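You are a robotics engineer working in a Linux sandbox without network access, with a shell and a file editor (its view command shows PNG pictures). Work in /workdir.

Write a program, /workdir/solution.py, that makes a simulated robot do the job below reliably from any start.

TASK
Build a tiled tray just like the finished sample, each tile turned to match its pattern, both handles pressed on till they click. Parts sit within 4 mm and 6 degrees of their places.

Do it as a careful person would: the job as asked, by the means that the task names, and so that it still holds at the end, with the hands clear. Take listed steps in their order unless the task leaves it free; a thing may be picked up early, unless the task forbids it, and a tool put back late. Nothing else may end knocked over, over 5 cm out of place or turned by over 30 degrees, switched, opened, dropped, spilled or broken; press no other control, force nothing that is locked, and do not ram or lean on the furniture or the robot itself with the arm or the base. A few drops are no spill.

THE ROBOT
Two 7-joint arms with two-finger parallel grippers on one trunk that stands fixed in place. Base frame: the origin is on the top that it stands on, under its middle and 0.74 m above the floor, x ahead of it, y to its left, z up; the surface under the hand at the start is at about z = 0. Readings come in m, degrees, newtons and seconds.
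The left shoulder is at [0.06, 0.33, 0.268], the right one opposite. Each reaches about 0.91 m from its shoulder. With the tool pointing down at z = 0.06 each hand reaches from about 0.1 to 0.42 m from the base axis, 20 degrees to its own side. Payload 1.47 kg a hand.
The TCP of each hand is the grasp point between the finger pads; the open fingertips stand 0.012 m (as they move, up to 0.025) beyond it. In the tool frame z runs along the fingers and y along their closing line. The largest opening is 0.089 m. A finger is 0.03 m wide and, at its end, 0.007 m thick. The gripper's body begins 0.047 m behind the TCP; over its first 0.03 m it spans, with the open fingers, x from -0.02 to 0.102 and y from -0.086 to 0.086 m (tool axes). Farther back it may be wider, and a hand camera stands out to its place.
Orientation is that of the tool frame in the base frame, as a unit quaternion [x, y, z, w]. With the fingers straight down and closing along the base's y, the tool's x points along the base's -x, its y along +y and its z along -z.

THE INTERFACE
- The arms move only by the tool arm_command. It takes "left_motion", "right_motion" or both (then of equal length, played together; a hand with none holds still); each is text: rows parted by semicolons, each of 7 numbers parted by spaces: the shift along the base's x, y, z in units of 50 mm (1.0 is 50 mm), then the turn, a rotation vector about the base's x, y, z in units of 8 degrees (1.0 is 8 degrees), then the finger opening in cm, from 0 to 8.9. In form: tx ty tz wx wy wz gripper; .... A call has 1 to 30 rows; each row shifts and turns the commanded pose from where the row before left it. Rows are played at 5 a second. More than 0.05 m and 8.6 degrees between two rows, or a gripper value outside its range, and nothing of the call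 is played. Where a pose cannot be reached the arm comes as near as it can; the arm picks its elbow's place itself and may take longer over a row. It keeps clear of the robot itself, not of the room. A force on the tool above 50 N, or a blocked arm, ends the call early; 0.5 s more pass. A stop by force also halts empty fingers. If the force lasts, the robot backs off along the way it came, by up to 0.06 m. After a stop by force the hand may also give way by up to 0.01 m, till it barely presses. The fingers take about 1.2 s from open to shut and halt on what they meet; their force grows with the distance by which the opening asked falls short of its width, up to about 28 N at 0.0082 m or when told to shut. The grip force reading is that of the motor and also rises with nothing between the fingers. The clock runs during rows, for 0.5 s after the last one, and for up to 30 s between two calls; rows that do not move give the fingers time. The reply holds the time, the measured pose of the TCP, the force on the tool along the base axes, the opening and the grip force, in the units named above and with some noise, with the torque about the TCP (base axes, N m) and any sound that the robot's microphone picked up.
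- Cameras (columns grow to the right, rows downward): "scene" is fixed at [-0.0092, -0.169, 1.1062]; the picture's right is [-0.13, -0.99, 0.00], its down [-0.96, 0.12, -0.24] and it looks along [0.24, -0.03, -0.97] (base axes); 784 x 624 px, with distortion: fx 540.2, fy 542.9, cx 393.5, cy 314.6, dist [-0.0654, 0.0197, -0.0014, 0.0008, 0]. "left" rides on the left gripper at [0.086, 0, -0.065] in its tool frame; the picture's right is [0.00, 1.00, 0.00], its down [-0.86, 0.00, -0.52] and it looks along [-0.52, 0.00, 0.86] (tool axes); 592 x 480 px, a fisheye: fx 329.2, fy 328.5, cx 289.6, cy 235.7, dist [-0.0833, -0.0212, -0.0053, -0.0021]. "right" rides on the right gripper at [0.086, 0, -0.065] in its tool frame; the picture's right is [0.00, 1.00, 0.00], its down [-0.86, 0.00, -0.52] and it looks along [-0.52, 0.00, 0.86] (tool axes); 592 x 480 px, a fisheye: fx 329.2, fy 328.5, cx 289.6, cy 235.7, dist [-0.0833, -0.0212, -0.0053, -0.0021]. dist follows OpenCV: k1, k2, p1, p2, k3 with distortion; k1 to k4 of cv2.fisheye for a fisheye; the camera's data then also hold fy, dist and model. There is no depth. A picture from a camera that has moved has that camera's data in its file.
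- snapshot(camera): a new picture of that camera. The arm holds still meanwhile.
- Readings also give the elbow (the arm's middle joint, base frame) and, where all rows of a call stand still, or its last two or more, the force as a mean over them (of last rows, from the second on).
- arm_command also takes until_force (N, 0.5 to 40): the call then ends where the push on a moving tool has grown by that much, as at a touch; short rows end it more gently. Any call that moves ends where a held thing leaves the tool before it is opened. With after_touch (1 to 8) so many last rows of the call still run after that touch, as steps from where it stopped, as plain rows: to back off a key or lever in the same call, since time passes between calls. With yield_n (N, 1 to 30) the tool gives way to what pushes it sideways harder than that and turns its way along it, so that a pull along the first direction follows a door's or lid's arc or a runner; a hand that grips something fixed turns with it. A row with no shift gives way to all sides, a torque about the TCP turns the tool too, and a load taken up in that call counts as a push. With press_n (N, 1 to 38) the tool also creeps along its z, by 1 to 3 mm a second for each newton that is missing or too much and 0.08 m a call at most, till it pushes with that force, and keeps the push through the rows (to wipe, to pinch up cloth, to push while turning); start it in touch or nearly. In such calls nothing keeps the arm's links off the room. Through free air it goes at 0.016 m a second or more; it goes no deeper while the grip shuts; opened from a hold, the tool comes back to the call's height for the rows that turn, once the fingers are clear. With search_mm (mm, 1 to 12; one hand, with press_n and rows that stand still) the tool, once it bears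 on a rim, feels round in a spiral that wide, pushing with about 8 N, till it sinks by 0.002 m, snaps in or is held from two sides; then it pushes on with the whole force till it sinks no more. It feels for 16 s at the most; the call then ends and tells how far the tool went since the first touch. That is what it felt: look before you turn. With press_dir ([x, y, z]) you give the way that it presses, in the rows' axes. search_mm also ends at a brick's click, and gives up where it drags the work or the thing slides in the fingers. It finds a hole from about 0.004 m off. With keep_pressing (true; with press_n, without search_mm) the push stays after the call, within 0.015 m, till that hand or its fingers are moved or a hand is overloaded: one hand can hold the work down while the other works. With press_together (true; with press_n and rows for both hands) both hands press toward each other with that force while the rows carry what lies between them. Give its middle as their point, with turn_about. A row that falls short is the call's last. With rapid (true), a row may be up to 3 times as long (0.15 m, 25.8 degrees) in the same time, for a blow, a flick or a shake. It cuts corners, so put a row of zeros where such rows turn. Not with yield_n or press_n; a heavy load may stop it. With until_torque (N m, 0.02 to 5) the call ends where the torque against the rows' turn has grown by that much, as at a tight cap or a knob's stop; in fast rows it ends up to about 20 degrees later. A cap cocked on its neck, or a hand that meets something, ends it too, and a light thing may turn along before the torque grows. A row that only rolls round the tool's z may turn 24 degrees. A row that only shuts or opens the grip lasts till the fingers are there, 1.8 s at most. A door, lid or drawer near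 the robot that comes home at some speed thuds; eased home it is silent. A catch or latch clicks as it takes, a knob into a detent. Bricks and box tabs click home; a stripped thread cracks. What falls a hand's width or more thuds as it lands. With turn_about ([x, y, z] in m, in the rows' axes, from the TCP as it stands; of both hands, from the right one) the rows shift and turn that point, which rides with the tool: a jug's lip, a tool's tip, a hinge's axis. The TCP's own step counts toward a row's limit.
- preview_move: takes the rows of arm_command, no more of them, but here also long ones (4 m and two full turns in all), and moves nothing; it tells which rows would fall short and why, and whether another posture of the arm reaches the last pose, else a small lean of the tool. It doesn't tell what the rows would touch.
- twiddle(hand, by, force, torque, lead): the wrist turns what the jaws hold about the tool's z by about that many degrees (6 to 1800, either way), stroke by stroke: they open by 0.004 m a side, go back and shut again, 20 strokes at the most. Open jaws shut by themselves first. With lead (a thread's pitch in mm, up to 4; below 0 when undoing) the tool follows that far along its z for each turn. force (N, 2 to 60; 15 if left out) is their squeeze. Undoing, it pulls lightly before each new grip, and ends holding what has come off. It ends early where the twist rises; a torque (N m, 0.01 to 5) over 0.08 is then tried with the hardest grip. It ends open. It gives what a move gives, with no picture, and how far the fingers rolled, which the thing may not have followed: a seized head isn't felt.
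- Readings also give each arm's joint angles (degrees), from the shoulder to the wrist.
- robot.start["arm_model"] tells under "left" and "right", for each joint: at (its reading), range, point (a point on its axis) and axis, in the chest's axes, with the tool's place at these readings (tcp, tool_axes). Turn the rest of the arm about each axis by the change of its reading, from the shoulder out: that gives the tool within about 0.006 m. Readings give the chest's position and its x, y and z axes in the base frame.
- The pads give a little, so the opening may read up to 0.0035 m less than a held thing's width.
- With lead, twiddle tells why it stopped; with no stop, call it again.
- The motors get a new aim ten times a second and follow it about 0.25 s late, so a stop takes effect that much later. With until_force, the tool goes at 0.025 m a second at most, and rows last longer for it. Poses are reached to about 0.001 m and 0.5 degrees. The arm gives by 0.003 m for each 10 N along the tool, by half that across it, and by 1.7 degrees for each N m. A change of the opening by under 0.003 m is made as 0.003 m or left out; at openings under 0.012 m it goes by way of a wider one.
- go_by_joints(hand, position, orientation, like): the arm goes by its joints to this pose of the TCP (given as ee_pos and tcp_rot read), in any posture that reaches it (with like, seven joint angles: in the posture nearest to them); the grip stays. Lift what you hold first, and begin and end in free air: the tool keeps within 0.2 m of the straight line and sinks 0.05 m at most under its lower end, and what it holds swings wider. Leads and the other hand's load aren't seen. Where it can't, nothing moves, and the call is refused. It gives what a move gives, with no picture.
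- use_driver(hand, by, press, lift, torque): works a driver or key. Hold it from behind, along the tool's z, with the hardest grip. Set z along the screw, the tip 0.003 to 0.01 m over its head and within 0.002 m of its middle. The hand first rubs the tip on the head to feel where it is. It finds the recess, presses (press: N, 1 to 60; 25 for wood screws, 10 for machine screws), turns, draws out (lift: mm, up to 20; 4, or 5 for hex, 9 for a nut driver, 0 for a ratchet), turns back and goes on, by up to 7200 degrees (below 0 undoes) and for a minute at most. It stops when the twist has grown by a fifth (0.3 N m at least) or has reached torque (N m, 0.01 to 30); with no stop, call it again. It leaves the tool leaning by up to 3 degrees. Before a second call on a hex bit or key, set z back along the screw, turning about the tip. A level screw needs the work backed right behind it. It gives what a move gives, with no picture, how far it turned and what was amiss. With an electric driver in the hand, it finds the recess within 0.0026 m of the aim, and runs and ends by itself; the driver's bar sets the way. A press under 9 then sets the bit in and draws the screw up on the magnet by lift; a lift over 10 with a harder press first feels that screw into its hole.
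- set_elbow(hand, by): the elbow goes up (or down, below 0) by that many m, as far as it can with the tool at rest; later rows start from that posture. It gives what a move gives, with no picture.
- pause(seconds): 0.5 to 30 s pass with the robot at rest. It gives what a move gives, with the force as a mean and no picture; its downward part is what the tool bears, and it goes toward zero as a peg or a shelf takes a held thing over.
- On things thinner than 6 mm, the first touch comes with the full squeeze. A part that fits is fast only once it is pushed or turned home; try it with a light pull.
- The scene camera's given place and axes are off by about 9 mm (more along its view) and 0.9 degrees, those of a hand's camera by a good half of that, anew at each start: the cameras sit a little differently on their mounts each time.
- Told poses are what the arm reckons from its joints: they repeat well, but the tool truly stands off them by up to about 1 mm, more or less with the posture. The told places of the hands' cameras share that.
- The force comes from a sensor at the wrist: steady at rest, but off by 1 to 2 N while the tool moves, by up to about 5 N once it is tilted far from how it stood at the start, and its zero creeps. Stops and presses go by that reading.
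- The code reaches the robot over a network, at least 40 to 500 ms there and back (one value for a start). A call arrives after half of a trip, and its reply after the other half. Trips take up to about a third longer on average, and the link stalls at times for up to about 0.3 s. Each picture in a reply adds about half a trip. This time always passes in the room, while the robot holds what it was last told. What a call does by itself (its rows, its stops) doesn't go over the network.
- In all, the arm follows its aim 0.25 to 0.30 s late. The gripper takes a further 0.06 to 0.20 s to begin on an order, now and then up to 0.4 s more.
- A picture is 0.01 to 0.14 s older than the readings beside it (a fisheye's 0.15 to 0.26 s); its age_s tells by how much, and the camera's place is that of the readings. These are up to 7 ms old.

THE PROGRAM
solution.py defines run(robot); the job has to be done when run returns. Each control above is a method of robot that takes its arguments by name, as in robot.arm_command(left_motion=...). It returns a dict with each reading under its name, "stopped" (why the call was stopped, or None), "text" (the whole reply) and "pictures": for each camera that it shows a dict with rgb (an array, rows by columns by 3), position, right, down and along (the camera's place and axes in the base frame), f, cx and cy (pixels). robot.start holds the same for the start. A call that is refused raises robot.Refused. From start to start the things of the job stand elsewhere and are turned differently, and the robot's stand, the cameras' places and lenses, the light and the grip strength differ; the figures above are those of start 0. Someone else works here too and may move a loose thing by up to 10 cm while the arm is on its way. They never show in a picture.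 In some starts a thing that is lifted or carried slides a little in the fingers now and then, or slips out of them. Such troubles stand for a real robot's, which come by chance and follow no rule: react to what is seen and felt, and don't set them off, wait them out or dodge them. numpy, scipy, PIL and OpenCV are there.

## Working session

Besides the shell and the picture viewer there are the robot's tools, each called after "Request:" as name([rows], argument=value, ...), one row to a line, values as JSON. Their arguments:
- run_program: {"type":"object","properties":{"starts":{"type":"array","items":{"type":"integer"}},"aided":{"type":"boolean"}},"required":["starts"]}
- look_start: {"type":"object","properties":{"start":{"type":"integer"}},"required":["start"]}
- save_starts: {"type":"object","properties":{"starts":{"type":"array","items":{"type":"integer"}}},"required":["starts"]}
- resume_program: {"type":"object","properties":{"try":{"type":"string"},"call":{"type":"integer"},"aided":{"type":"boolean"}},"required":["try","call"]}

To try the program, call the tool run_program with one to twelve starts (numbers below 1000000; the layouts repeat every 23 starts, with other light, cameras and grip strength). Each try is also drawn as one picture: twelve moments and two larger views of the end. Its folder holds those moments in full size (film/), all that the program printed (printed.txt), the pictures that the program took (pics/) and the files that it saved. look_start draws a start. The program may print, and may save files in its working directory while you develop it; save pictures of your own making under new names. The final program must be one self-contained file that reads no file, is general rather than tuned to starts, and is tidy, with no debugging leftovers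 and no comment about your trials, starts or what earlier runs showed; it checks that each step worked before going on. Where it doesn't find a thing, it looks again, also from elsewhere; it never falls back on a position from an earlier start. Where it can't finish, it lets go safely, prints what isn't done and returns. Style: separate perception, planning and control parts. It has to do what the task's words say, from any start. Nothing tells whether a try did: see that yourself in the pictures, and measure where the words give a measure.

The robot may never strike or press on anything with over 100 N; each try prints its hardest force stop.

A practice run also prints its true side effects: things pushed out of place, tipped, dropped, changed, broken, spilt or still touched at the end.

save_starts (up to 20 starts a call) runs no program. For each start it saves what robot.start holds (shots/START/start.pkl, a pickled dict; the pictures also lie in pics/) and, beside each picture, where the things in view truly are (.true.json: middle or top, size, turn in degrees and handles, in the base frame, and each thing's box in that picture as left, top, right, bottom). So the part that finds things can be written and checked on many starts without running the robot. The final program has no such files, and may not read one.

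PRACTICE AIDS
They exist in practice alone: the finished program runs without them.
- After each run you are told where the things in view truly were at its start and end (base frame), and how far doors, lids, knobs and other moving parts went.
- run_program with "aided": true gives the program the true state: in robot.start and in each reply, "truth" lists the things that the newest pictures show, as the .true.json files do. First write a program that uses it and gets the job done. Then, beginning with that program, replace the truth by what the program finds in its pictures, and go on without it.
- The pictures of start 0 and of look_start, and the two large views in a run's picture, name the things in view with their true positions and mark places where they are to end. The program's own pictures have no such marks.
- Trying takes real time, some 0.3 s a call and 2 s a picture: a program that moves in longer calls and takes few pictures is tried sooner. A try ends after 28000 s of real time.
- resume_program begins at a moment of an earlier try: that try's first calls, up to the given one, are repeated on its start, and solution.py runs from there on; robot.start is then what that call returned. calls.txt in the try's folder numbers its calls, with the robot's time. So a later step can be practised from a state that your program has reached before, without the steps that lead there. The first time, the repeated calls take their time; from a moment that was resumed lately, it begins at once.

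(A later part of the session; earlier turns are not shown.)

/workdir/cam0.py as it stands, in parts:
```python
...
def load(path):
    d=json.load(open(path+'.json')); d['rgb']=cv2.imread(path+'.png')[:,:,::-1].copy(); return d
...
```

```bash
cd /workdir && cat proto.py && cat t2.py && cat lay.py && cat mont.py && cat cam0.py
```

```text
import sys; exec(open('/workdir/src/a_base.py').read())
import pickle
np.set_printoptions(precision=2,suppress=True,linewidth=160)
BLUE,GOLD,WHITE,RED,GREEN,ORANGE,YELLOW=(.04,.12,.62),(.92,.66,.14),(.92,.92,.88),(.78,.16,.08),(.13,.42,.17),(.88,.45,.08),(.95,.80,.22)
def petal(x,y,deg,start,end,half,sh=(.55,.85,.7)):
    a=deg*DEG; d=np.array([np.cos(a),np.sin(a)]); n=np.array([-d[1],d[0]])
    return [np.array([x,y])+d*(start+(end-start)*s)+n*half*w for s,w in [(0,0),(sh[0],1),(sh[1],sh[2]),(1,0),(sh[1],-sh[2]),(sh[0],-1)]]
def disc(x,y,r): 
    a=np.linspace(0,2*np.pi,72,endpoint=False); return np.c_[x+r*np.cos(a),y+r*np.sin(a)]
def band(x0,x1,y0,y1): return [(x0,y0),(x1,y0),(x1,y1),(x0,y1)]
P0=dict(border=[17,13.7,10.5,.6, 70,2.5,25,4.7, 38,2.5,26,4.7, -14.5,4.4,3.2,2.4,0, .55,.85,.7],
        corner=[17,13.7,13,6.2, 33,4,40,6, 15,31,2.8, 41, .55,.85,.7,13],
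        flower=[50,13,8,4, 8,44,5.5, 26,38,5.5, 52,29,5, 78,25.5,3.8,.55,.85,.7])
def shapes(kind,p):
    if kind=='border':
        sh=p[17:20]
        s=[(WHITE,band(-30,30,-30,30)),(GOLD,band(p[1],30,-30,30)),(BLUE,band(p[0],30,-30,30)),(GREEN,band(-10,p[2],-p[3],p[3]))]
        for sg in(1,-1):
            s+=[(GREEN,petal(p[2],0,180+sg*p[4],*p[5:8],sh)),(GREEN,petal(p[2],0,180+sg*p[8],*p[9:12],sh))]
        s+=[(RED,disc(p[12]+p[13]*np.sin(k*72*DEG+p[16]),-p[13]*np.cos(k*72*DEG+p[16]),p[14])) for k in range(5)]+[(GOLD,disc(p[12],0,p[15]))]
    if kind=='corner':
        sh=p[12:15]
        s=[(BLUE,band(-30,30,-30,30)),(GOLD,band(p[1],p[0],-30,p[0])),(GOLD,band(-30,p[0],p[1],p[0]))]
        for k in(-1,0,1): s+=[(WHITE,petal(p[15],p[15],225+k*p[4],p[5],p[6] if k else p[11],p[7],sh)),(GOLD,petal(p[15],p[15],225+k*p[4],*p[8:11],sh))]
        s+=[(RED,disc(p[2],p[2],p[3]))]
    if kind=='flower':
        sh=p[16:19]
        s=[(WHITE,band(-30,30,-30,30)),(YELLOW,disc(25,0,p[0])),(ORANGE,petal(25,0,180,*p[4:7],sh))]
        for sg in(1,-1):
            for i in(7,10,13): s+=[(ORANGE,petal(25,0,180+sg*p[i],p[4],p[i+1],p[i+2],sh))]
        s+=[(BLUE,disc(25,0,p[1])),(WHITE,disc(25,0,p[2])),(RED,disc(25,0,p[3]))]
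    return s
def render(kind,p,k=10):
    im=np.zeros((50*k,50*k,3),'f4')
    for c,poly in shapes(kind,p):
        cv2.fillPoly(im,[np.round(((np.array(poly)[:,::-1]+25)*k-.5)*16).astype('i4')],c,shift=4)
    return cv2.resize(im,(100,100),interpolation=cv2.INTER_AREA)   # [ix,iy]
M0=pose((.08625,0,-.0647))@turn(Y,-31.13*DEG)@turn(Z,90*DEG)
class View:
    def __init__(s,c,tcp):
        s.c=c; s.rgb=c['rgb'].astype('f4')/255
        R=Rotation.from_matrix(np.array([c['right'],c['down'],c['along']]).T).as_matrix()
        s.tool=np.eye(4); s.tool[:3,:3]=R@M0[:3,:3].T; s.tool[:3,3]=tcp; s.mount=M0
        s.off=c['position']-(s.tool@M0)[:3,3]
    def cam(s): return s.tool@s.mount
    def project(s,P,mount=None):
        c=s.c; Q=apply(inverse(s.tool@(s.mount if mount is None else mount)),P); r=np.hypot(Q[...,0],Q[...,1])+1e-12; t=np.minimum(np.arctan2(r,Q[...,2]),1.25); k=c['dist']
        g=t*(1+k[0]*t**2+k[1]*t**4+k[2]*t**6+k[3]*t**8)/r
        return np.stack([c['cx']+c['f']*Q[...,0]*g,c['cy']+c['fy']*Q[...,1]*g],-1)
    def sample(s,P,interp=cv2.INTER_LINEAR):
        uv=s.project(P).astype('f4'); return cv2.remap(s.rgb,uv[...,0],uv[...,1],interp),uv
G=grid(np.arange(100)*.5-24.75,np.arange(100)*.5-24.75)*MM
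def fit(v,tm,T,dofs=(0,1,5)):
    for blur in (6,4,2,1.2,1.2,1.2,1.2):
        d=norm(v.cam()[:3,3]-T[:3,3]); b0=d/329*2000*.9
        t=cv2.GaussianBlur(tm,(0,0),np.hypot(b0,blur),borderType=cv2.BORDER_REPLICATE)
        I,uv=v.sample(apply(T,G)); I=cv2.GaussianBlur(I,(0,0),blur,borderType=cv2.BORDER_REPLICATE)
        m=np.zeros((100,100),bool); m[5:-5,5:-5]=1
        B=np.c_[t[m],np.ones(m.sum()),G[m][:,:2]]; A=np.linalg.lstsq(B,I[m],rcond=None)[0]; r=I[m]-B@A
        gx,gy=[g[m]@A[:3]/.0005 for g in np.gradient(t,axis=(0,1))]
        p=G[m]; dd=p-apply(inverse(T),v.cam()[:3,3]); J=[]
        for k in dofs:
            vel=np.tile(np.eye(3)[k],(len(p),1)) if k<3 else np.cross(np.eye(3)[k-3],p)
            sft=vel[:,:2]-vel[:,2:]*dd[:,:2]/dd[:,2:]
            j=-(gx*sft[:,:1]+gy*sft[:,1:]); j=j-B@np.linalg.lstsq(B,j,rcond=None)[0]; J.append(j.ravel())
        x=np.zeros(6); x[list(dofs)]=np.linalg.lstsq(np.array(J).T,r.ravel(),rcond=None)[0]
        T=T@pose(x[:3],x[3:])
    return T,1-r.var(0).sum()/I[m].var(0).sum()
def search(v,tm,T):
    xs=np.arange(-45,45.1,2.5)*MM; I,_=v.sample(apply(T,grid(xs,xs))); 
    r=cv2.matchTemplate(I,cv2.resize(tm,(20,20),interpolation=cv2.INTER_AREA),cv2.TM_CCOEFF_NORMED); i,j=np.unravel_index(r.argmax(),r.shape)
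    return T@shift(xs[i]+.02375,xs[j]+.02375)
def views_of(path,h='right'):
    L=pickle.load(open(path,'rb')); return [View(b[2],a[4][h+'_ee_pos']) for a,b in zip(L,L[1:]) if b[0]=='snap' and b[1]==h]
if __name__=='__main__':
    import json
    V=views_of('runs/004_start0/log.pkl'); print(np.array([v.off for v in V[:20]]).T*1000)
    TM={k:render(k,p) for k,p in P0.items()}
    th=[t for t in json.load(open('shots/0/pics/000_scene.true.json'))['things'] if 'tile' in t['name']]
    offs={'border':90,'corner':90,'flower':0}
    tiles=[(t['name'].split()[0],flat_pose(*t['centre'][:2],.017,(t['yaw']+offs[t['name'].split()[0]])*DEG)) for t in th]
    mount=M0
    for rnd in range(3):
        obs=[]
        for i,v in enumerate(V[:17]):
            v.mount=mount
            for j,(k,T) in enumerate(tiles):
                uv=v.project(apply(T,G[::33,::33]))
                if uv[...,1].min()<15 or uv[...,1].max()>400 or norm(uv-[290,236]).max()>270: continue
                if ((uv[...,1]>270)&(abs(uv[...,0]-290)>105)).any(): continue
                T2,sc=fit(v,TM[k],search(v,TM[k],T))
                if sc>.8: obs.append((i,j,v.project(T2[:3,3]),sc,yaw_of(T2)))
        def res(x):
            m=M0@pose(x[:3],x[3:6]); P=np.c_[x[7:].reshape(-1,2),np.full(12,.017+x[6])]
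            return np.concatenate([V[i].project(P[j],m)-uv for i,j,uv,sc,_ in obs])
        r=least_squares(res,np.r_[np.zeros(7),np.array([T[:2,3] for k,T in tiles]).ravel()],x_scale=.001,loss='soft_l1',f_scale=.5)
        mount=M0@pose(r.x[:3],r.x[3:6]); print(len(obs),np.mean([o[3] for o in obs]),'rms',np.sqrt(np.mean(r.fun**2)),r.x[:3]*1000,r.x[3:6]/DEG,'dz',r.x[6]*1000)
    d=(r.x[7:].reshape(-1,2)-[t['centre'][:2] for t in th])*1000; print(d.T,d.mean(0))
    f=r.fun.reshape(-1,2)
    for i in range(17):
        m=[n for n,o in enumerate(obs) if o[0]==i]
        if m: print(i,len(m),f[m].mean(0),f[m].std(0))
    pickle.dump((mount,r.x,[(k,flat_pose(*r.x[7+2*j:9+2*j],.017+r.x[6],np.median([o[4] for o in obs if o[1]==j]))) for j,(k,T) in enumerate(tiles)]),open('cal4.pkl','wb'))
import pickle, numpy as np
from scipy.spatial.transform import Rotation as Rot
np.set_printoptions(precision=2,suppress=True,linewidth=160)
L=pickle.load(open('runs/004_start0/log.pkl','rb')); S=pickle.load(open('shots/0/start.pkl','rb'))
m=S['arm_model']['right']; chest=np.array([0,0,.268])
def fk(q):
    R=np.eye(3);t=np.zeros(3);ax=[];pt=[]
    for i in range(7):
        a=np.array(m['axis'][i]);p=np.array(m['point'][i])+chest
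        ax.append(R@a);pt.append(R@p+t)
        Ri=Rot.from_rotvec(a/np.linalg.norm(a)*(q[i]-np.radians(m['at'][i]))).as_matrix()
        t=t+R@(p-Ri@p);R=R@Ri
    P=R@(np.array(m['tcp'])+chest)+t; M=R@np.array(m['tool_axes']).T
    ax=np.array(ax);J=np.vstack([np.cross(ax,P-np.array(pt)).T,ax.T])
    return P,M,J
prev=None
for e in L:
    if e[0]=='snap' or e[1]!='right': continue
    st=e[4];q=np.radians(st['right_joint angles']);P,M,J=fk(q)
    s='fk err %s'%((P-st['right_ee_pos'])*1000)
    if prev is not None and e[0]=='move':
        qq=prev.copy();P0,M0,_=fk(qq);w=Rot.from_matrix(M@M0.T).as_rotvec()
        for k in range(1,41):
            Pt=P0+(P-P0)*k/40;Mt=Rot.from_rotvec(w*k/40).as_matrix()@M0
            for it in range(2):
                p,r,J=fk(qq);qq=qq+np.linalg.pinv(J)@np.r_[Pt-p,Rot.from_matrix(Mt@r.T).as_rotvec()]
        s+='  pred err %s  q %s'%(np.degrees(qq-q),np.degrees(q))
    prev=q;print(s)
import pickle, json, numpy as np
for s in range(23):
    d=pickle.load(open(f'shots/{s}/start.pkl','rb'))
    th={}
    for c in ['scene','left','right']:
        for t in json.load(open(f'shots/{s}/pics/000_{c}.true.json'))['things']:
            th[(t['name'],tuple(t['centre']))]=t
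    print('==',s,'L',d['left_ee_pos'],d['left_tcp_rot'],'R',d['right_ee_pos'],d['right_tcp_rot'],'sh',d['arm_model']['left']['point'][0],d['arm_model']['right']['point'][0],d['chest position'], 'cam',d['pictures']['scene']['position'])
    tiles=[t for k,t in th.items() if 'tile' in k[0]]
    c=np.array([t['centre'] for t in tiles])
    print('   tiles',len(tiles),c.min(0),c.max(0))
    for k,t in th.items():
        if 'tile' not in k[0]: print('   ',t['name'],t['centre'],t['size'],t['yaw'],t['tilt'],{a:b for a,b in t.items() if a not in('name','centre','size','yaw','tilt','box','foot_top_z')})
import sys, cv2, numpy as np, os
# usage: mont.py out cols scale files...
out,cols,sc=sys.argv[1],int(sys.argv[2]),float(sys.argv[3])
ims=[]
for f in sys.argv[4:]:
    im=cv2.imread(f); im=cv2.resize(im,(int(592*sc),int(480*sc)),interpolation=cv2.INTER_CUBIC if sc>1 else cv2.INTER_AREA)
    cv2.putText(im,os.path.basename(f)[:-4],(5,18),0,0.55,(0,255,255),2); ims.append(im)
while len(ims)%cols: ims.append(ims[0]*0)
cv2.imwrite(out,np.vstack([np.hstack(ims[i:i+cols]) for i in range(0,len(ims),cols)]),[1,92])
import numpy as np, cv2, json, pickle
def load(path):
    d=json.load(open(path+'.json')); d['rgb']=cv2.imread(path+'.png')[:,:,::-1].copy(); return d
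def proj(c,P):
    R=np.array([c['right'],c['down'],c['along']]); X=(np.asarray(P)-c['position'])@R.T
    k=c.get('dist',[0]*5)
    if c.get('model')=='fisheye':
        r=np.hypot(X[...,0],X[...,1])+1e-12; t=np.arctan2(r,X[...,2]); t=np.minimum(t,1.3); s=t*(1+k[0]*t**2+k[1]*t**4+k[2]*t**6+k[3]*t**8)/r
        return np.stack([c['cx']+c['f']*X[...,0]*s,c['cy']+c['fy']*X[...,1]*s],-1)
    z=np.maximum(X[...,2],1e-3); x=X[...,0]/z;y=X[...,1]/z;r2=x*x+y*y; s=1+k[0]*r2+k[1]*r2*r2
    return np.stack([c['cx']+c['f']*(x*s+2*k[2]*x*y+k[3]*(r2+2*x*x)),c['cy']+c.get('fy',c['f'])*(y*s+k[2]*(r2+2*y*y)+2*k[3]*x*y)],-1)
def ray(c,uv):
    K=np.array([[c['f'],0,c['cx']],[0,c.get('fy',c['f']),c['cy']],[0,0,1]]); uv=np.array(uv,float).reshape(-1,1,2)
    n=(cv2.fisheye.undistortPoints(uv,K,np.array(c['dist'])) if c.get('model')=='fisheye' else cv2.undistortPoints(uv,K,np.array(c.get('dist',[0.]*5)))).reshape(-1,2)
    return np.c_[n,np.ones(len(n))]@np.array([c['right'],c['down'],c['along']])
def hit(c,uv,z):
    d=ray(c,uv); return np.array(c['position'])+d*((z-c['position'][2])/d[:,2:3])
def ortho(c,x0,x1,y0,y1,z,res):
    xs=np.arange(x1,x0,-res); ys=np.arange(y1,y0,-res)
    P=np.stack(np.broadcast_arrays(xs[:,None],ys[None],z),-1); uv=proj(c,P).astype('f4')
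    return cv2.remap(c['rgb'],uv[...,0],uv[...,1],cv2.INTER_CUBIC)
```

View /workdir/start0/pics/000_scene.png

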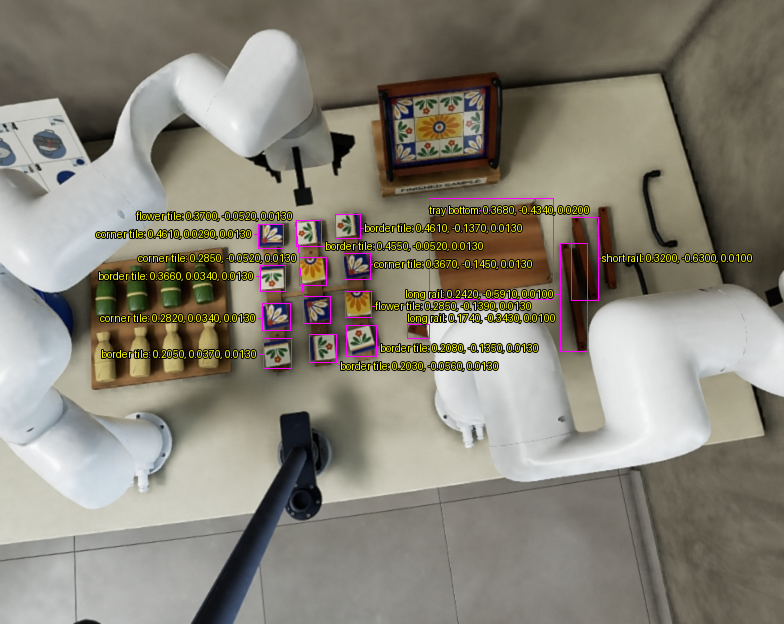

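```bash
cd /workdir && python lay.py | cut -c1-200 | grep -v "^==" | head -0; python - <<'E'
import pickle, json, numpy as np
for s in range(23):
    d=pickle.load(open(f'shots/{s}/start.pkl','rb'))
    th={}
    for c in ['scene','left','right']:
        for t in json.load(open(f'shots/{s}/pics/000_{c}.true.json'))['things']:
            th[(t['name'],tuple(t['centre']))]=t
    c=np.array([t['centre'] for k,t in th.items() if 'tile' in k[0]])
    o='%2d rack(%.2f %.2f) L%s R%s '%(s,*(c.min(0)+c.max(0))[:2]/2,np.round(d['left_ee_pos'],2),np.round(d['right_ee_pos'],2))
    for k,t in th.items():
        if 'tile' not in k[0]: o+=' %s(%.2f %.2f %d)'%(t['name'][0].upper(),*t['centre'][:2],t['yaw'])
    print(o)
E
ls view runs/004_start0 runs/004_start0/pics | head -120
```

```text
 0 rack(0.33 -0.05) L[ 0.45 -0.09  0.29] R[ 0.07 -0.73  0.31]  T(0.37 -0.43 91) L(0.17 -0.34 -114) S(0.32 -0.63 0) L(0.24 -0.59 -3)
 1 rack(0.33 0.25) L[0.43 0.31 0.27] R[ 0.46 -0.08  0.24]  T(0.35 -0.09 -154) L(0.36 -0.34 -1) S(0.22 -0.43 1) L(0.26 -0.27 0)
 2 rack(0.33 0.25) L[0.37 0.28 0.32] R[ 0.38 -0.08  0.29]  T(0.35 -0.06 -162) L(0.33 -0.24 -2) S(0.32 -0.33 -2) L(0.36 -0.29 1)
 3 rack(0.33 0.25) L[0.45 0.36 0.26] R[ 0.46 -0.05  0.26]  T(0.25 -0.04 -101) L(0.29 -0.21 -5) S(0.28 -0.33 1) L(0.34 -0.28 -8)
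 4 rack(0.33 0.30) L[0.36 0.29 0.34] R[ 0.5  -0.1   0.26]  T(0.31 -0.03 -160) L(0.32 -0.18 0) S(0.29 -0.29 -3) L(0.31 -0.23 7)
 5 rack(0.33 0.05) L[0.54 0.06 0.28] R[ 0.23 -0.69  0.27]  T(0.35 -0.25 4) L(0.27 -0.42 5) S(0.46 -0.51 -174) L(0.14 -0.50 3)
 6 rack(0.33 -0.05) L[ 0.46 -0.02  0.32] R[ 0.07 -0.73  0.29]  T(0.27 -0.34 -78) L(0.26 -0.54 0) S(0.30 -0.64 0) L(0.31 -0.58 -2)
 7 rack(0.33 0.35) L[0.33 0.32 0.34] R[ 0.46 -0.02  0.32]  T(0.28 0.06 -142) L(0.32 -0.12 -5) S(0.22 -0.23 168) L(0.27 -0.17 -179)
 8 rack(0.33 0.25) L[0.48 0.33 0.25] R[ 0.45 -0.1   0.24]  T(0.33 -0.06 166) L(0.13 -0.22 -10) S(0.37 -0.21 -4) L(0.44 -0.27 5)
 9 rack(0.33 0.25) L[0.36 0.16 0.33] R[ 0.43 -0.16  0.3 ]  T(0.32 -0.03 -108) L(0.33 -0.21 -3) S(0.51 -0.32 -171) L(0.36 -0.27 177)
10 rack(0.33 -0.15) L[ 0.46 -0.02  0.24] R[ 0.07 -0.73  0.34]  T(0.37 -0.49 -137) L(0.12 -0.57 -79) S(0.29 -0.72 177) L(0.34 -0.67 -3)
11 rack(0.33 0.35) L[0.36 0.53 0.35] R[0.46 0.03 0.25]  T(0.38 0.04 -17) L(0.33 -0.12 2) S(0.36 -0.25 3) L(0.35 -0.18 0)
12 rack(0.33 0.25) L[0.46 0.3  0.24] R[ 0.38 -0.11  0.31]  T(0.30 -0.05 -141) L(0.32 -0.22 0) S(0.30 -0.36 2) L(0.33 -0.29 -177)
13 rack(0.33 0.05) L[0.46 0.   0.3 ] R[ 0.46 -0.37  0.25]  T(0.30 -0.24 157) L(0.17 -0.44 -166) S(0.30 -0.51 175) L(0.30 -0.67 -179)
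14 rack(0.33 0.05) L[0.56 0.01 0.24] R[ 0.46 -0.38  0.26]  T(0.32 -0.20 -7) L(0.29 -0.35 6) S(0.17 -0.51 -152) L(0.27 -0.41 7)
15 rack(0.33 0.25) L[0.39 0.26 0.31] R[ 0.44 -0.13  0.24]  T(0.28 -0.03 150) L(0.31 -0.22 -5) S(0.37 -0.33 -1) L(0.32 -0.27 -3)
16 rack(0.33 0.25) L[0.39 0.24 0.29] R[ 0.39 -0.07  0.28]  T(0.33 -0.01 -7) L(0.21 -0.19 -22) S(0.33 -0.33 -6) L(0.46 -0.23 156)
17 rack(0.33 0.05) L[ 0.39 -0.04  0.33] R[ 0.46 -0.43  0.26]  T(0.31 -0.20 172) L(0.38 -0.36 -4) S(0.27 -0.55 -19) L(0.21 -0.44 -23)
18 rack(0.33 -0.05) L[ 0.46 -0.07  0.26] R[ 0.07 -0.73  0.32]  T(0.27 -0.29 -178) L(0.40 -0.44 4) S(0.28 -0.62 -1) L(0.21 -0.54 -22)
19 rack(0.33 0.25) L[0.4  0.24 0.28] R[ 0.38 -0.08  0.34]  T(0.29 -0.08 79) L(0.11 0.01 86) S(0.23 -0.28 0) L(0.48 -0.17 99)
20 rack(0.33 -0.15) L[ 0.46 -0.07  0.26] R[ 0.37 -0.5   0.31]  T(0.42 -0.41 -84) L(0.40 -0.63 -177) S(0.11 -0.48 115) L(0.23 -0.51 -103)
21 rack(0.33 0.35) L[0.4  0.5  0.27] R[0.39 0.06 0.29]  T(0.25 0.08 31) L(0.23 -0.12 -2) S(0.45 -0.18 -4) L(0.48 -0.44 -178)
22 rack(0.33 -0.05) L[ 0.46 -0.02  0.26] R[ 0.07 -0.73  0.23]  T(0.31 -0.34 -92) L(0.40 -0.52 174) S(0.29 -0.58 2) L(0.12 -0.51 -69)
runs/004_start0:
calls.txt
film
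film.png
log.pkl
pics
printed.txt
solution.py

runs/004_start0/pics:
000_left.json
000_left.png
000_right.json
000_right.png
000_scene.json
000_scene.png
009_right.json
009_right.png
012_right.json
012_right.png
014_right.json
014_right.png
016_right.json
016_right.png
019_right.json
019_right.png
021_right.json
021_right.png
023_right.json
023_right.png
026_right.json
026_right.png
028_right.json
028_right.png
031_right.json
031_right.png
033_right.json
033_right.png
036_right.json
036_right.png
038_right.json
038_right.png
041_right.json
041_right.png
043_right.json
043_right.png
045_right.json
045_right.png
048_right.json
048_right.png
052_right.json
052_right.png
054_right.json
054_right.png
057_right.json
057_right.png
059_right.json
059_right.png
062_right.json
062_right.png
065_right.json
065_right.png
068_right.json
068_right.png
070_right.json
070_right.png
072_right.json
072_right.png
075_right.json
075_right.png
077_right.json
077_right.png
080_right.json
080_right.png
082_right.json
082_right.png
085_right.json
085_right.png
087_right.json
087_right.png

view:
a.jpg
a.png
b.jpg
c.jpg
left.jpg
m0.jpg
m1.jpg
m2.jpg
m3.jpg
right.jpg
```

```bash
cd /workdir && python - <<'E'
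import pickle, numpy as np
S=pickle.load(open('shots/0/start.pkl','rb'))
print({k:v for k,v in S.items() if k not in('pictures','text')})
print({k:v for k,v in S['pictures']['right'].items() if k!='rgb'})
E
python mont.py view/m1.jpg 3 0.85 $(ls runs/004_start0/pics/*right.png | sed -n '19,33p')
```

```text
{'stopped': None, 't': 0.0, 'left_ee_pos': [0.4542, -0.0887, 0.2855], 'left_tcp_rot': [0.0, 1.0, 0.0, 0.0], 'left_contact_force': [0.0, 0.0, 0.0], 'left_torque': [0.0, 0.0, 0.0], 'left_gripper_width': 0.0888, 'left_gripper_force': 0.1, 'left_joint angles': [43.3, 19.7, 4.3, 82.1, -1.5, 78.3, -132.3], 'left_elbow': [0.1651, 0.2262, 0.526], 'right_ee_pos': [0.0687, -0.7302, 0.3103], 'right_tcp_rot': [0.0, 1.0, 0.0, 0.0], 'right_contact_force': [0.0, 0.0, 0.0], 'right_torque': [0.0, 0.0, 0.0], 'right_gripper_width': 0.0888, 'right_gripper_force': 0.0, 'right_joint angles': [-79.7, -15.5, -8.0, 119.2, -2.2, 76.1, 93.1], 'right_elbow': [0.0479, -0.304, 0.564], 'chest position': [-0.0001, 0.0002, 0.2682], 'chest axes': [[1.0, 0.0, 0.0], [0.0, 1.0, 0.0], [0.0, 0.0, 1.0]], 'arm_model': {'left': {'at': [43.3, 19.72, 4.31, 82.08, -1.47, 78.29, -132.3], 'range': [[-175.0, 175.0], [-116.0, 118.0], [-175.0, 175.0], [-3.0, 181.0], [-175.0, 175.0], [-95.0, 178.0], [-175.0, 175.0]], 'point': [[0.06, 0.33, 0.0], [0.06, 0.33, 0.0], [0.1319, 0.2622, 0.2759], [0.1651, 0.2255, 0.2582], [0.4031, -0.0326, 0.2644], [0.4031, -0.0326, 0.2644], [0.4542, -0.0887, 0.1673]], 'axis': [[0.0, 0.0, -1.0], [0.6858, 0.7278, 0.0], [-0.2455, 0.2314, -0.9414], [0.7353, 0.6773, -0.0253], [-0.6595, 0.7236, 0.2034], [0.7391, 0.6736, -0.0002], [0.0005, -0.0003, 1.0]], 'slides': [False, False, False, False, False, False, False], 'tcp': [0.4542, -0.0887, 0.0175], 'tool_axes': [[-1.0, -0.0008, 0.0005], [-0.0008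, 1.0, 0.0003], [-0.0005, 0.0003, -1.0]]}, 'right': {'at': [-79.68, -15.47, -7.95, 119.24, -2.16, 76.09, 93.15], 'range': [[-175.0, 175.0], [-116.0, 118.0], [-175.0, 175.0], [-3.0, 181.0], [-175.0, 175.0], [-95.0, 178.0], [-175.0, 175.0]], 'point': [[0.06, -0.33, 0.0], [0.06, -0.33, 0.0], [0.046, -0.2531, 0.2824], [0.0478, -0.3037, 0.2963], [0.0644, -0.6544, 0.2892], [0.0644, -0.6544, 0.2892], [0.0686, -0.7303, 0.1922]], 'axis': [[0.0, 0.0, 1.0], [0.9838, 0.1792, 0.0], [-0.0478, 0.2625, 0.9638], [0.9982, 0.0463, 0.0369], [0.0538, -0.9692, -0.2403], [0.9985, 0.0554, 0.0003], [0.0003, -0.0001, -1.0]], 'slides': [False, False, False, False, False, False, False], 'tcp': [0.0686, -0.7303, 0.0424], 'tool_axes': [[-1.0, -0.0004, -0.0003], [-0.0004, 1.0, -0.0001], [0.0003, -0.0001, -1.0]]}}}
{'position': array([-0.0202, -0.7301,  0.3751]), 'right': array([-4.e-04,  1.e+00,  1.e-04]), 'down': array([8.557e-01, 3.000e-04, 5.173e-01]), 'along': array([ 5.173e-01,  4.000e-04, -8.557e-01]), 'f': 329.2, 'cx': 289.6, 'cy': 235.7, 'fy': 328.5, 'dist': array([-0.0833, -0.0212, -0.0053, -0.0021]), 'model': 'fisheye', 'age_s': 0.219}
```

View /workdir/view/m1.jpg

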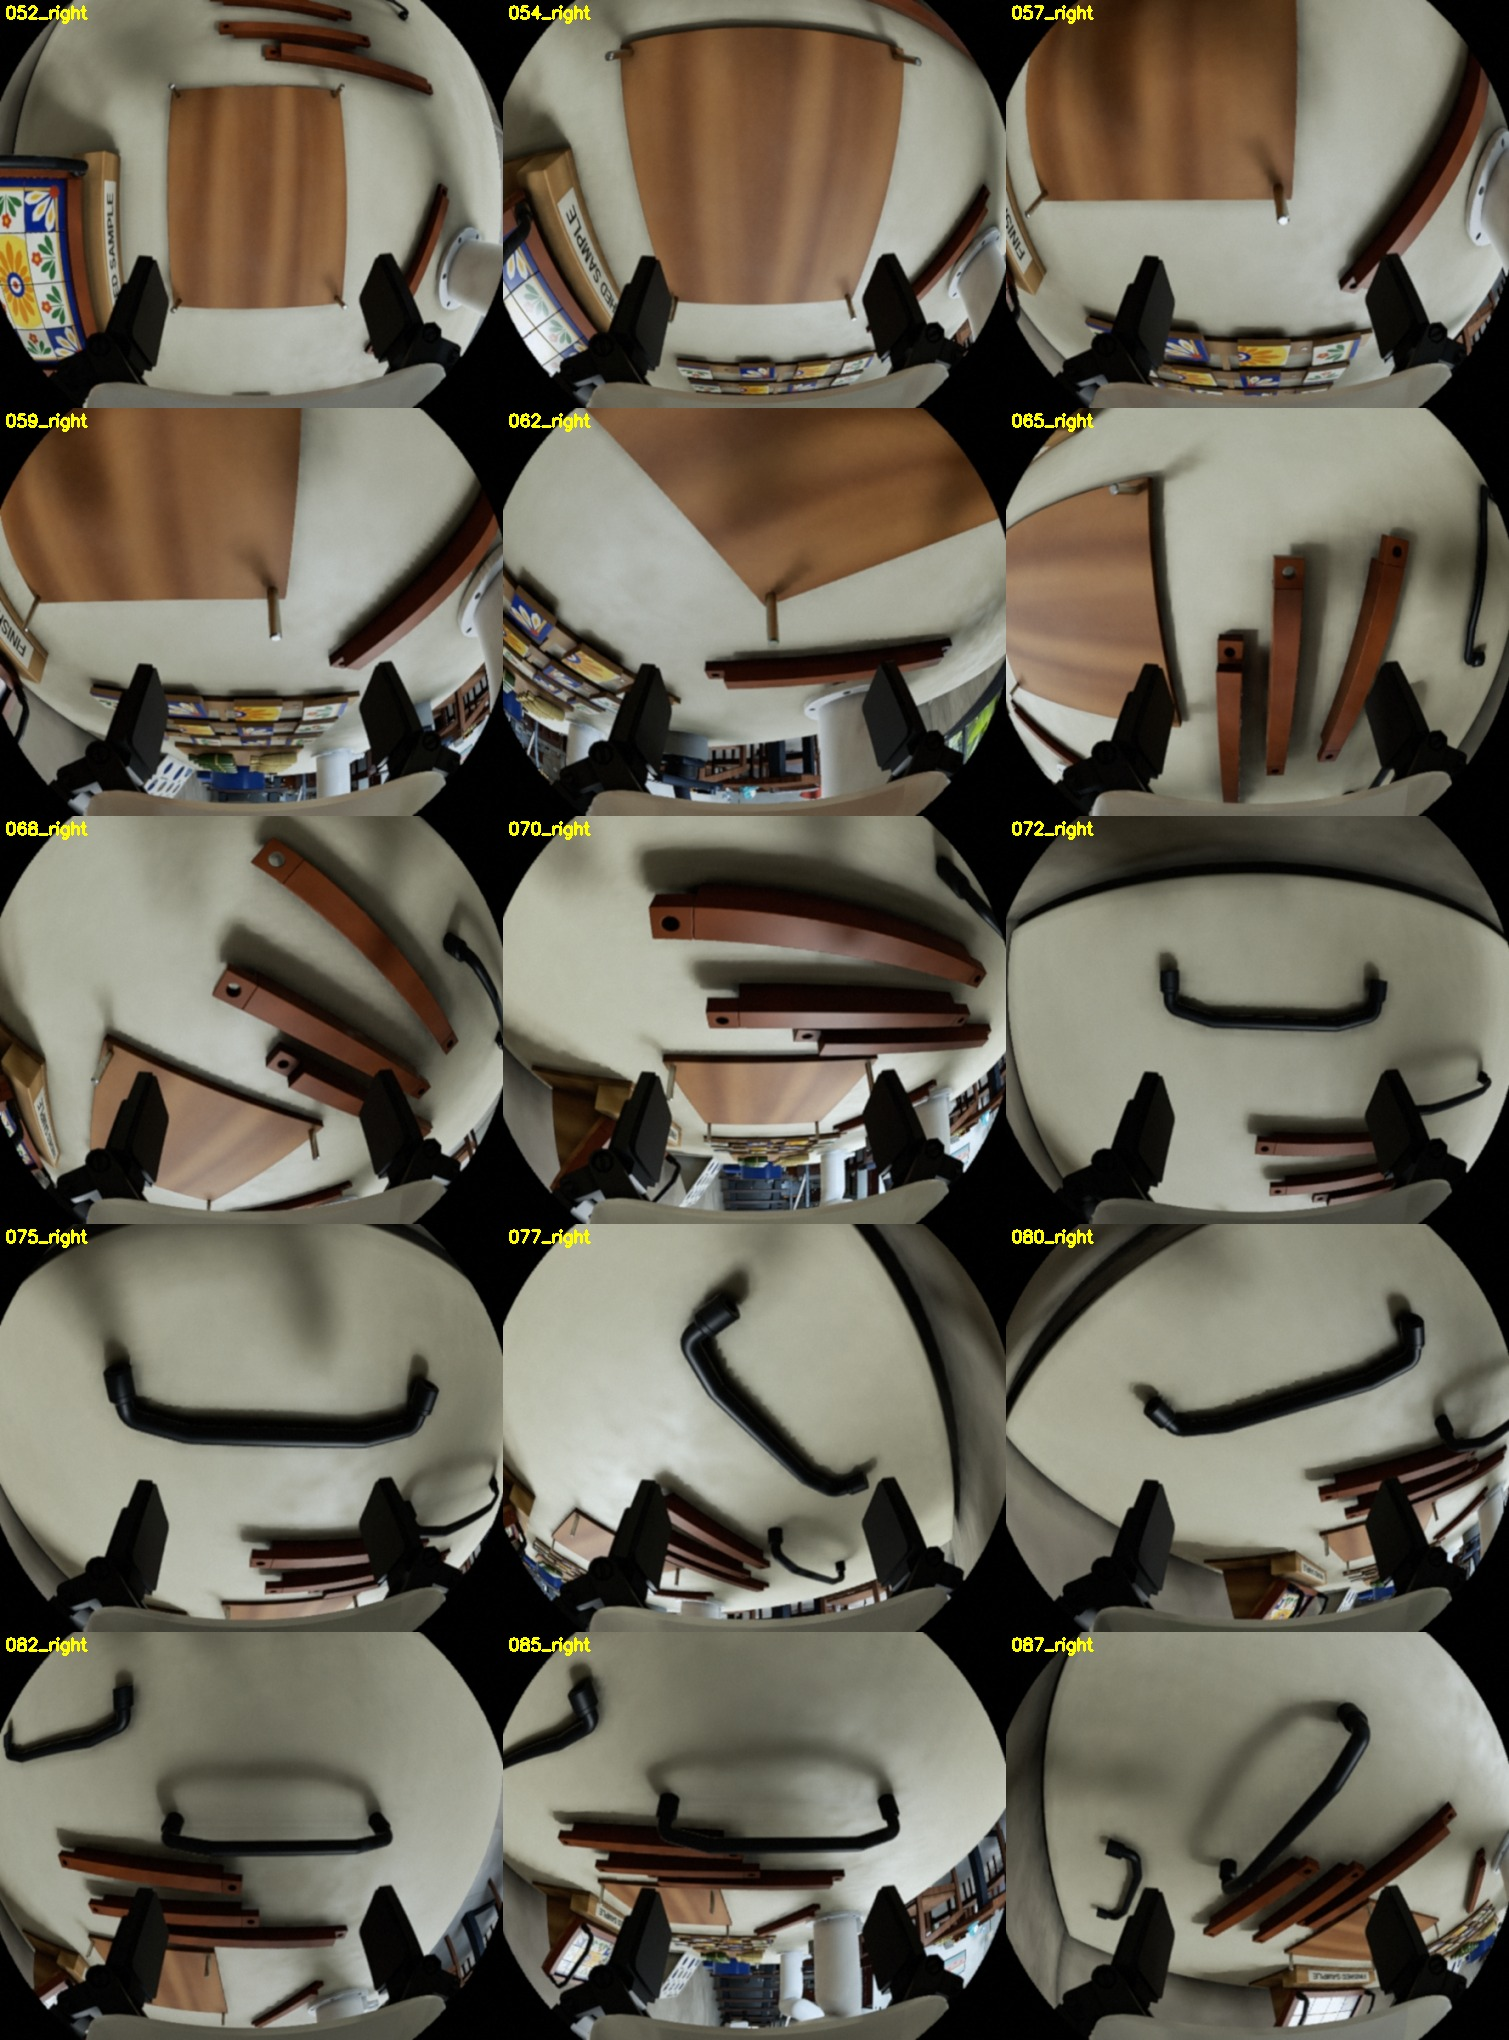

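```bash
cd /workdir && python mont.py view/m2.jpg 4 0.8 $(for s in 6 8 14 18 19 20 21 22 16 10 0 13; do echo shots/$s/pics/000_scene.png; done); cat runs/004_start0/printed.txt | cut -c1-230 | head -70
```

```text
move left 2.5s t 4.1 p [0.3002, 0.3993, 0.3002] e [ 0.2 -0.7  0.2] [-0.1 -0.   0.1] q [14.1, -50.1, -19.9, 142.1, -15.0, 86.3, -128.0] F [0.1, 0.2, -0.1] w 0.0888 0.1 
move right 2.1s t 7.4 p [0.3496, -0.5506, 0.2504] e [-0.4 -0.6  0.4] [0.  0.  0.3] q [-51.7, -21.9, 12.7, 134.3, 5.1, 67.2, 77.9] F [-0.4, -0.2, 0.3] w 0.0888 0.0 
move right 1.7s t 9.6 p [0.3499, -0.3004, 0.25] e [-0.1 -0.4  0. ] [-0.  -0.2  0. ] q [-30.4, -42.9, 28.7, 144.9, 19.8, 75.1, 76.2] F [-0.3, -0.1, 0.0] w 0.0888 0.0 
move right 1.9s t 12.7 p [0.3304, -0.051, 0.2] e [ 0.4 -1.   0. ] [0.1 0.3 0.1] q [-15.8, -25.7, 56.4, 135.0, 24.4, 62.3, 70.7] F [0.0, -0.3, -0.1] w 0.0888 0.0 
move right 1.8s t 15.6 p [0.3304, -0.051, 0.2001] e [ 0.4 -1.   0.1] [0.2 0.3 0.1] q [-15.8, -25.7, 56.4, 135.0, 24.4, 62.3, 70.7] F [-0.2, -0.3, 0.0] w 0.0888 0.1 
move right 1.0s t 17.4 p [0.303, -0.0232, 0.1601] e [ 0.3714 -0.5714  0.1506] [ 0. -0. -0.] q [-24.5, -40.5, 84.6, 133.8, 11.7, 58.3, 94.2] F [-0.4, -0.1, 0.0] w 0.0888 0.0 
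move right 1.4s t 20.0 p [0.3306, -0.0794, 0.1231] e [ 0.6  -1.    0.22] [-0.1  0.2  0.2] q [-29.0, -28.9, 70.9, 144.3, 35.5, 52.0, 105.5] F [-0.1, 0.3, -0.2] w 0.0888 0.0 
move right 0.8s t 21.7 p [0.3303, -0.0483, 0.0724] e [ 0.3  -1.1   0.76] [ 0.1 -0.1  0.2] q [-46.7, -23.4, 94.7, 142.8, 36.9, 41.2, 108.9] F [-0.6, -0.2, -0.4] w 0.0888 0.1 
move right 1.3s t 24.1 p [0.3284, -0.049, 0.0719] e [ 0.3799 -0.9799  0.26  ] [ 0.   0.1 -0. ] q [-47.8, -13.2, 95.7, 144.4, 22.6, 36.4, 74.5] F [-0.4, -0.3, -0.2] w 0.0888 0.0 
move right 1.3s t 26.6 p [0.3285, -0.0507, 0.0719] e [ 1.3  -0.7   0.26] [0.  0.1 0.1] q [-53.1, -5.2, 100.0, 145.2, 9.2, 34.3, 39.2] F [-0.4, -0.3, -0.2] w 0.0888 0.1 
move right 1.5s t 29.1 p [0.3288, -0.0521, 0.0718] e [ 0.7799 -0.1201  0.16  ] [-0.  -0.   0.2] q [-58.0, -2.9, 104.4, 145.5, 5.0, 33.9, -3.0] F [-0.3, -0.2, 0.1] w 0.0888 0.0 
move right 1.3s t 31.5 p [0.33, -0.0528, 0.0716] e [ 0.   -0.   -0.04] [-0. -0.  0.] q [-60.9, -2.8, 107.1, 145.5, 4.7, 33.8, -47.7] F [-0.4, -0.1, -0.2] w 0.0888 0.1 
move right 1.6s t 33.9 p [0.3319, -0.0528, 0.072] e [-0.0799 -0.8201  0.36  ] [-0.  -0.   0.1] q [-63.0, -2.9, 109.0, 145.2, 5.0, 33.9, -93.3] F [-0.5, -0.1, -0.2] w 0.0888 0.1 
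move right 1.2s t 36.0 p [0.3332, -0.0518, 0.0718] e [ 0.5689 -0.8423  0.16  ] [ 0.1  0.1 -0. ] q [-64.8, -3.5, 110.8, 144.9, 6.0, 34.0, -118.8] F [-0.6, -0.4, 0.2] w 0.0888 0.0 
move right 1.2s t 38.2 p [0.3575, -0.0771, 0.1608] e [0.1286 0.2714 0.8506] [0.2 0.  0.2] q [-75.2, 12.5, 102.6, 134.3, 20.5, 59.3, -118.7] F [-0.6, -0.7, -0.4] w 0.0888 0.1 
move right 1.3s t 40.6 p [0.3294, -0.0888, 0.1005] e [-0.6    0.262  0.541] [-0.3 -0.2  0.1] q [-95.3, 23.2, 126.1, 163.1, 27.6, 16.4, -85.3] F [-0.8, -0.1, -0.1] w 0.0888 0.0 
move right 1.5s t 43.5 p [0.3707, -0.0104, 0.1133] e [ 0.1943 -0.9057  0.9406] [-0.1 -0.1 -0.1] q [-104.3, -16.7, 148.2, 116.9, 9.2, 63.3, -6.2] F [-0.2, -0.7, -0.3] w 0.0888 0.0 
move right 1.4s t 46.1 p [0.3451, -0.0509, 0.2046] e [ 0.5135 -0.9     1.5121] [ 0.1  0.3 -0.1] q [-101.3, 21.4, 152.5, 142.7, -29.3, 50.0, 70.0] F [-0.6, 0.1, -0.3] w 0.0888 0.1 
move right 2.0s t 49.8 p [0.3307, -0.0111, 0.1007] e [ 0.7   -0.162  0.741] [0.2 0.3 0. ] q [-90.6, -24.0, 145.6, 113.0, -4.2, 72.6, 146.3] F [-0.2, -0.4, 0.2] w 0.0888 0.1 
move right 0.9s t 51.5 p [0.2852, -0.0192, 0.0596] e [0.2    0.0271 1.3125] [0.1 0.  0.2] q [-85.9, -16.0, 144.7, 129.9, -2.0, 54.9, 149.7] F [-0.4, -0.5, 0.1] w 0.0888 0.0 
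move right 1.0s t 53.3 p [0.3702, -0.0197, 0.0593] e [ 0.2    -0.4729  1.0125] [0.  0.1 0.1] q [-96.3, -24.6, 145.3, 119.3, 0.4, 56.3, 139.1] F [-0.3, -0.4, -0.3] w 0.0888 0.1 
move right 1.0s t 55.1 p [0.3665, 0.0667, 0.0595] e [ 0.5    -0.0729  1.2125] [0.  0.1 0.1] q [-97.4, -35.4, 150.0, 101.4, 5.5, 64.7, 141.4] F [-0.4, -0.3, 0.1] w 0.0888 0.1 
move right 2.4s t 59.5 p [0.3702, -0.4289, 0.2019] e [0.2 1.1 1.9] [ 0.2 -0.2  0.2] q [-131.2, 51.8, 124.7, 143.9, -41.5, 76.0, 108.7] F [-0.5, -0.3, -0.2] w 0.0888 0.1 
move right 1.4s t 62.1 p [0.3703, -0.3914, 0.1809] e [0.3    0.0087 0.9538] [-0.   0.   0.2] q [-126.9, 32.1, 139.9, 149.6, -50.8, 76.8, 131.0] F [0.0, -0.5, -0.4] w 0.0888 0.2 
move right 1.2s t 64.3 p [0.3697, -0.4482, 0.107] e [-0.3 -0.2  1.2] [ 0.1 -0.2  0.2] q [-130.4, 43.2, 108.8, 151.0, -49.8, 57.7, 106.6] F [-0.3, -0.6, 0.0] w 0.0888 0.1 
move right 1.9s t 67.8 p [0.2868, -0.3121, 0.0761] e [0.8  0.7  1.54] [-0.  -0.2  0.2] q [-144.4, 42.2, 138.7, 173.9, -37.4, 46.8, 119.9] F [-0.2, -0.5, -0.3] w 0.0888 0.1 
move right 1.3s t 70.2 p [0.2868, -0.331, 0.0774] e [0.8    0.2822 1.515 ] [ 0.  -0.1 -0.3] q [-162.8, 37.6, 139.0, 173.5, -7.7, 42.4, 79.9] F [-0.3, -0.4, 0.1] w 0.0888 0.1 
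move right 1.5s t 73.0 p [0.2917, -0.3286, 0.0776] e [1.1255 0.0411 1.715 ] [ 0.3  0.  -0.1] q [-135.4, 27.0, 125.5, 159.9, -15.9, 55.6, 37.9] F [-0.1, -0.4, 0.2] w 0.0888 0.0 
move right 1.4s t 75.7 p [0.35, -0.6002, 0.2023] e [ 0.  -0.2  2.3] [ 0.3  0.2 -0. ] q [-148.9, 33.2, 114.2, 132.2, -32.6, 66.9, 13.6] F [0.1, -0.3, 0.0] w 0.0888 0.1 
move right 1.0s t 77.4 p [0.3638, -0.6196, 0.0811] e [0.2181 0.4    1.3105] [ 0.   0.1 -0.1] q [-135.1, 39.5, 85.9, 141.5, -52.5, 40.0, -10.0] F [-0.8, 0.0, -0.1] w 0.0888 0.0 
move right 1.4s t 80.2 p [0.3768, -0.613, 0.0747] e [0.8    0.0718 1.6   ] [ 0.1 -0.2 -0. ] q [-115.2, 22.9, 73.0, 135.9, -33.5, 42.1, 42.6] F [-0.4, -0.5, 0.1] w 0.0888 0.0 
move right 1.2s t 82.5 p [0.3811, -0.6461, 0.0778] e [1.1    0.4807 1.2147] [0.2 0.1 0.3] q [-103.9, 39.0, 59.5, 112.7, -18.1, 65.6, 54.5] F [-0.3, -0.2, 0.1] w 0.0888 0.0 
move right 1.3s t 84.9 p [0.4211, -0.7913, 0.1274] e [1.1    1.1774 2.504 ] [-0.1 -0.1  0. ] q [-90.1, 27.6, 46.1, 111.5, -52.0, 43.4, 77.3] F [-0.1, -0.5, -0.1] w 0.0888 0.1 
move right 1.0s t 86.8 p [0.4211, -0.8015, 0.0648] e [1.1 0.5 1.7] [ 0.2 -0.1 -0.2] q [-90.0, 46.1, 47.5, 94.5, -38.8, 57.4, 60.7] F [-0.5, -0.1, -0.2] w 0.0888 0.1 
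move right 1.4s t 89.4 p [0.4373, -0.8231, 0.088] e [0.9179 0.6462 1.5612] [ 0.2  0.1 -0.1] q [-81.9, 57.4, 51.2, 70.3, -42.2, 80.8, 8.5] F [-0.3, -0.3, 0.2] w 0.0888 0.2 
move right 1.9s t 92.8 p [0.4201, -0.8298, 0.0963] e [25.8322 24.7695  2.1244] [-2.6  1.1  4. ] q [-88.8, 53.0, 46.3, 75.5, -22.1, 71.8, 70.6] F [20.1, 34.3, 3.7] w 0.0888 0.0 
move right 1.2s t 95.1 p [0.2309, -0.7471, 0.1271] e [0.9 0.9 1.3] [0.2 0.1 0.1] q [-137.4, 13.8, 71.3, 128.9, -17.6, 48.2, 35.3] F [0.0, -0.3, 0.0] w 0.0888 0.0 
move right 1.6s t 98.0 p [0.2291, -0.7799, 0.1083] e [-0.9    17.136   4.4918] [-1.2  0.3  0.1] q [-112.6, 43.4, 51.9, 92.8, -20.4, 85.1, 34.8] F [-0.3, -0.3, -0.1] w 0.0888 0.0 stopped in row 5 (right hand): the arm was blocked (
     {'the right wrist leant on something, up to 46 N': '', 'hardest press of base, trunk or arm so far': '45 N', 'stops so far': 1, 'stopped in row 5 (right hand)': 'the arm was blocked (hand on something outside); the commanded 
move right 1.6s t 100.8 p [0.1934, -0.7518, 0.118] e [ 0.6916 -0.2697 -0.3027] [ 0.1 -0.  -0.2] q [-132.6, 11.7, 55.9, 128.4, 4.9, 49.2, 69.9] F [-0.3, -0.4, -0.2] w 0.0888 0.1 
     {'hardest press of base, trunk or arm so far': '45 N', 'stops so far': 1}
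move right 1.9s t 104.3 p [0.4498, -0.7015, 0.1505] e [-0.2 -1.5  0.5] [-0.1 -0.1  0. ] q [-93.5, 29.3, 57.6, 106.7, -28.5, 59.8, 65.7] F [-0.1, -0.3, -0.2] w 0.0888 0.2 
     {'hardest press of base, trunk or arm so far': '45 N', 'stops so far': 1}
move right 2.3s t 107.8 p [0.5011, -0.6613, 0.041] e [ 1.1 -1.3  1. ] [-0.1 -0.1  0. ] q [-78.7, 41.6, 47.5, 106.8, -40.0, 49.6, 78.9] F [-0.2, -0.3, -0.2] w 0.0888 0.0 
     {'hardest press of base, trunk or arm so far': '45 N', 'stops so far': 1}
move right 2.3s t 112.0 p [0.5008, -0.6613, 0.0126] e [ 0.8 -1.3 12.6] [ 0.1 -0.1 -0.2] q [-76.5, 44.3, 44.3, 106.6, -42.0, 46.8, 80.1] F [-0.2, -0.2, 0.2] w 0.0888 0.4 stopped in row 17 (right hand): the force on the tool changed
     {'hardest press of base, trunk or arm so far': '45 N', 'stops so far': 1, 'stopped in row 17 (right hand)': "the force on the tool changed by as much as was asked; the commanded pose now lies on the row's line, as far along a
move right 1.2s t 113.5 p [0.5009, -0.6613, 0.0127] e [0.1 0.  0.1] [-0.2  0.   0.2] q [-76.5, 44.3, 44.3, 106.7, -42.0, 46.7, 80.1] F [-0.2, -0.5, 0.1] w 0.0888 0.2 
     {'hardest press of base, trunk or arm so far': '45 N', 'stops so far': 1}
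move right 1.2s t 115.7 p [0.5001, -0.6598, 0.0401] e [0.1 0.2 0.1] [-0.1 -0.1  0. ] q [-78.0, 40.9, 46.4, 107.3, -39.0, 48.9, 78.4] F [0.1, -0.5, -0.1] w 0.05 0.0 
     {'hardest press of base, trunk or arm so far': '45 N', 'stops so far': 1}
move right 1.7s t 118.7 p [0.5001, -0.6601, 0.0233] e [ 0.1 -0.1 23.3] [ 0.1 -0.1 -0.2] q [-76.6, 42.5, 44.5, 107.2, -40.1, 47.2, 79.1] F [-0.3, -0.2, 0.7] w 0.05 0.4 stopped in row 11 (right hand): the force on the tool changed b
     {'hardest press of base, trunk or arm so far': '45 N', 'stops so far': 1, 'stopped in row 11 (right hand)': "the force on the tool changed by as much as was asked; the commanded pose now lies on the row's line, as far along a
move right 1.2s t 120.2 p [0.5001, -0.6601, 0.0233] e [0. 0. 0.] [-0.  -0.   0.2] q [-76.6, 42.5, 44.5, 107.2, -40.1, 47.2, 79.1] F [-0.4, -0.3, 0.5] w 0.05 0.0 
     {'hardest press of base, trunk or arm so far': '45 N', 'stops so far': 1}
move right 1.2s t 122.4 p [0.4996, -0.6596, 0.0401] e [-0.4  0.4  0.1] [-0.5  0.   0.5] q [-77.3, 40.3, 45.6, 107.6, -38.7, 48.5, 78.0] F [-0.2, -0.7, -0.2] w 0.0159 0.1 
     {'hardest press of base, trunk or arm so far': '45 N', 'stops so far': 1}
move right 1.5s t 125.0 p [0.4994, -0.6596, 0.0257] e [-0.6  0.4 25.7] [-0.4  0.1  0.5] q [-76.1, 41.7, 44.0, 107.5, -39.7, 47.0, 78.6] F [-0.4, -0.5, 0.4] w 0.0159 0.0 stopped in row 10 (right hand): the force on the tool changed
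     {'hardest press of base, trunk or arm so far': '45 N', 'stops so far': 1, 'stopped in row 10 (right hand)': "the force on the tool changed by as much as was asked; the commanded pose now lies on the row's line, as far along a
move right 1.2s t 126.5 p [0.4995, -0.6596, 0.0257] e [0.1 0.  0. ] [-0.1  0.1 -0. ] q [-76.1, 41.7, 44.0, 107.5, -39.7, 47.0, 78.6] F [-0.4, -0.5, 0.3] w 0.0159 0.1 
     {'hardest press of base, trunk or arm so far': '45 N', 'stops so far': 1}
move right 1.3s t 128.7 p [0.5002, -0.6598, 0.04] e [0.2 0.2 0. ] [-0. -0.  0.] q [-76.9, 40.3, 45.1, 107.2, -37.7, 48.5, 77.7] F [-0.3, -0.5, -0.4] w 0.0 22.7 
     {'hardest press of base, trunk or arm so far': '45 N', 'stops so far': 1}
move right 1.9s t 131.5 p [0.5004, -0.6602, 0.0247] e [ 0.4 -0.2 24.7] [-0. -0.  0.] q [-75.6, 41.8, 43.3, 107.1, -38.7, 47.0, 78.2] F [-0.4, -0.3, 0.4] w 0.0 22.3 stopped in row 11 (right hand): the force on the tool changed by a
     {'hardest press of base, trunk or arm so far': '45 N', 'stops so far': 1, 'stopped in row 11 (right hand)': "the force on the tool changed by as much as was asked; the commanded pose now lies on the row's line, as far along a
move right 1.0s t 133.1 p [0.5002, -0.6602, 0.0247] e [-0.2  0.   0. ] [0. 0. 0.] q [-75.6, 41.8, 43.3, 107.1, -38.7, 47.0, 78.2] F [-0.3, -0.2, 0.0] w 0.0 23.0 
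     {'hardest press of base, trunk or arm so far': '45 N', 'stops so far': 1}
move right 1.1s t 134.2 p [0.4997, -0.6593, 0.0995] e [-0.3  0.7 -0.5] [-0.  -0.2 -0.1] q [-80.0, 34.0, 49.7, 106.4, -31.6, 54.4, 74.1] F [-0.4, -0.2, -0.1] w 0.0 22.7 
     {'hardest press of base, trunk or arm so far': '45 N', 'stops so far': 1}
move right 1.6s t 136.5 p [0.3696, -0.4296, 0.0999] e [-0.4  0.4 -0.1] [ 0.1  0.1 -0.2] q [-74.2, -27.1, 59.1, 154.5, 33.3, 45.6, 47.2] F [-0.5, -0.4, 0.0] w 0.0 22.3 
```

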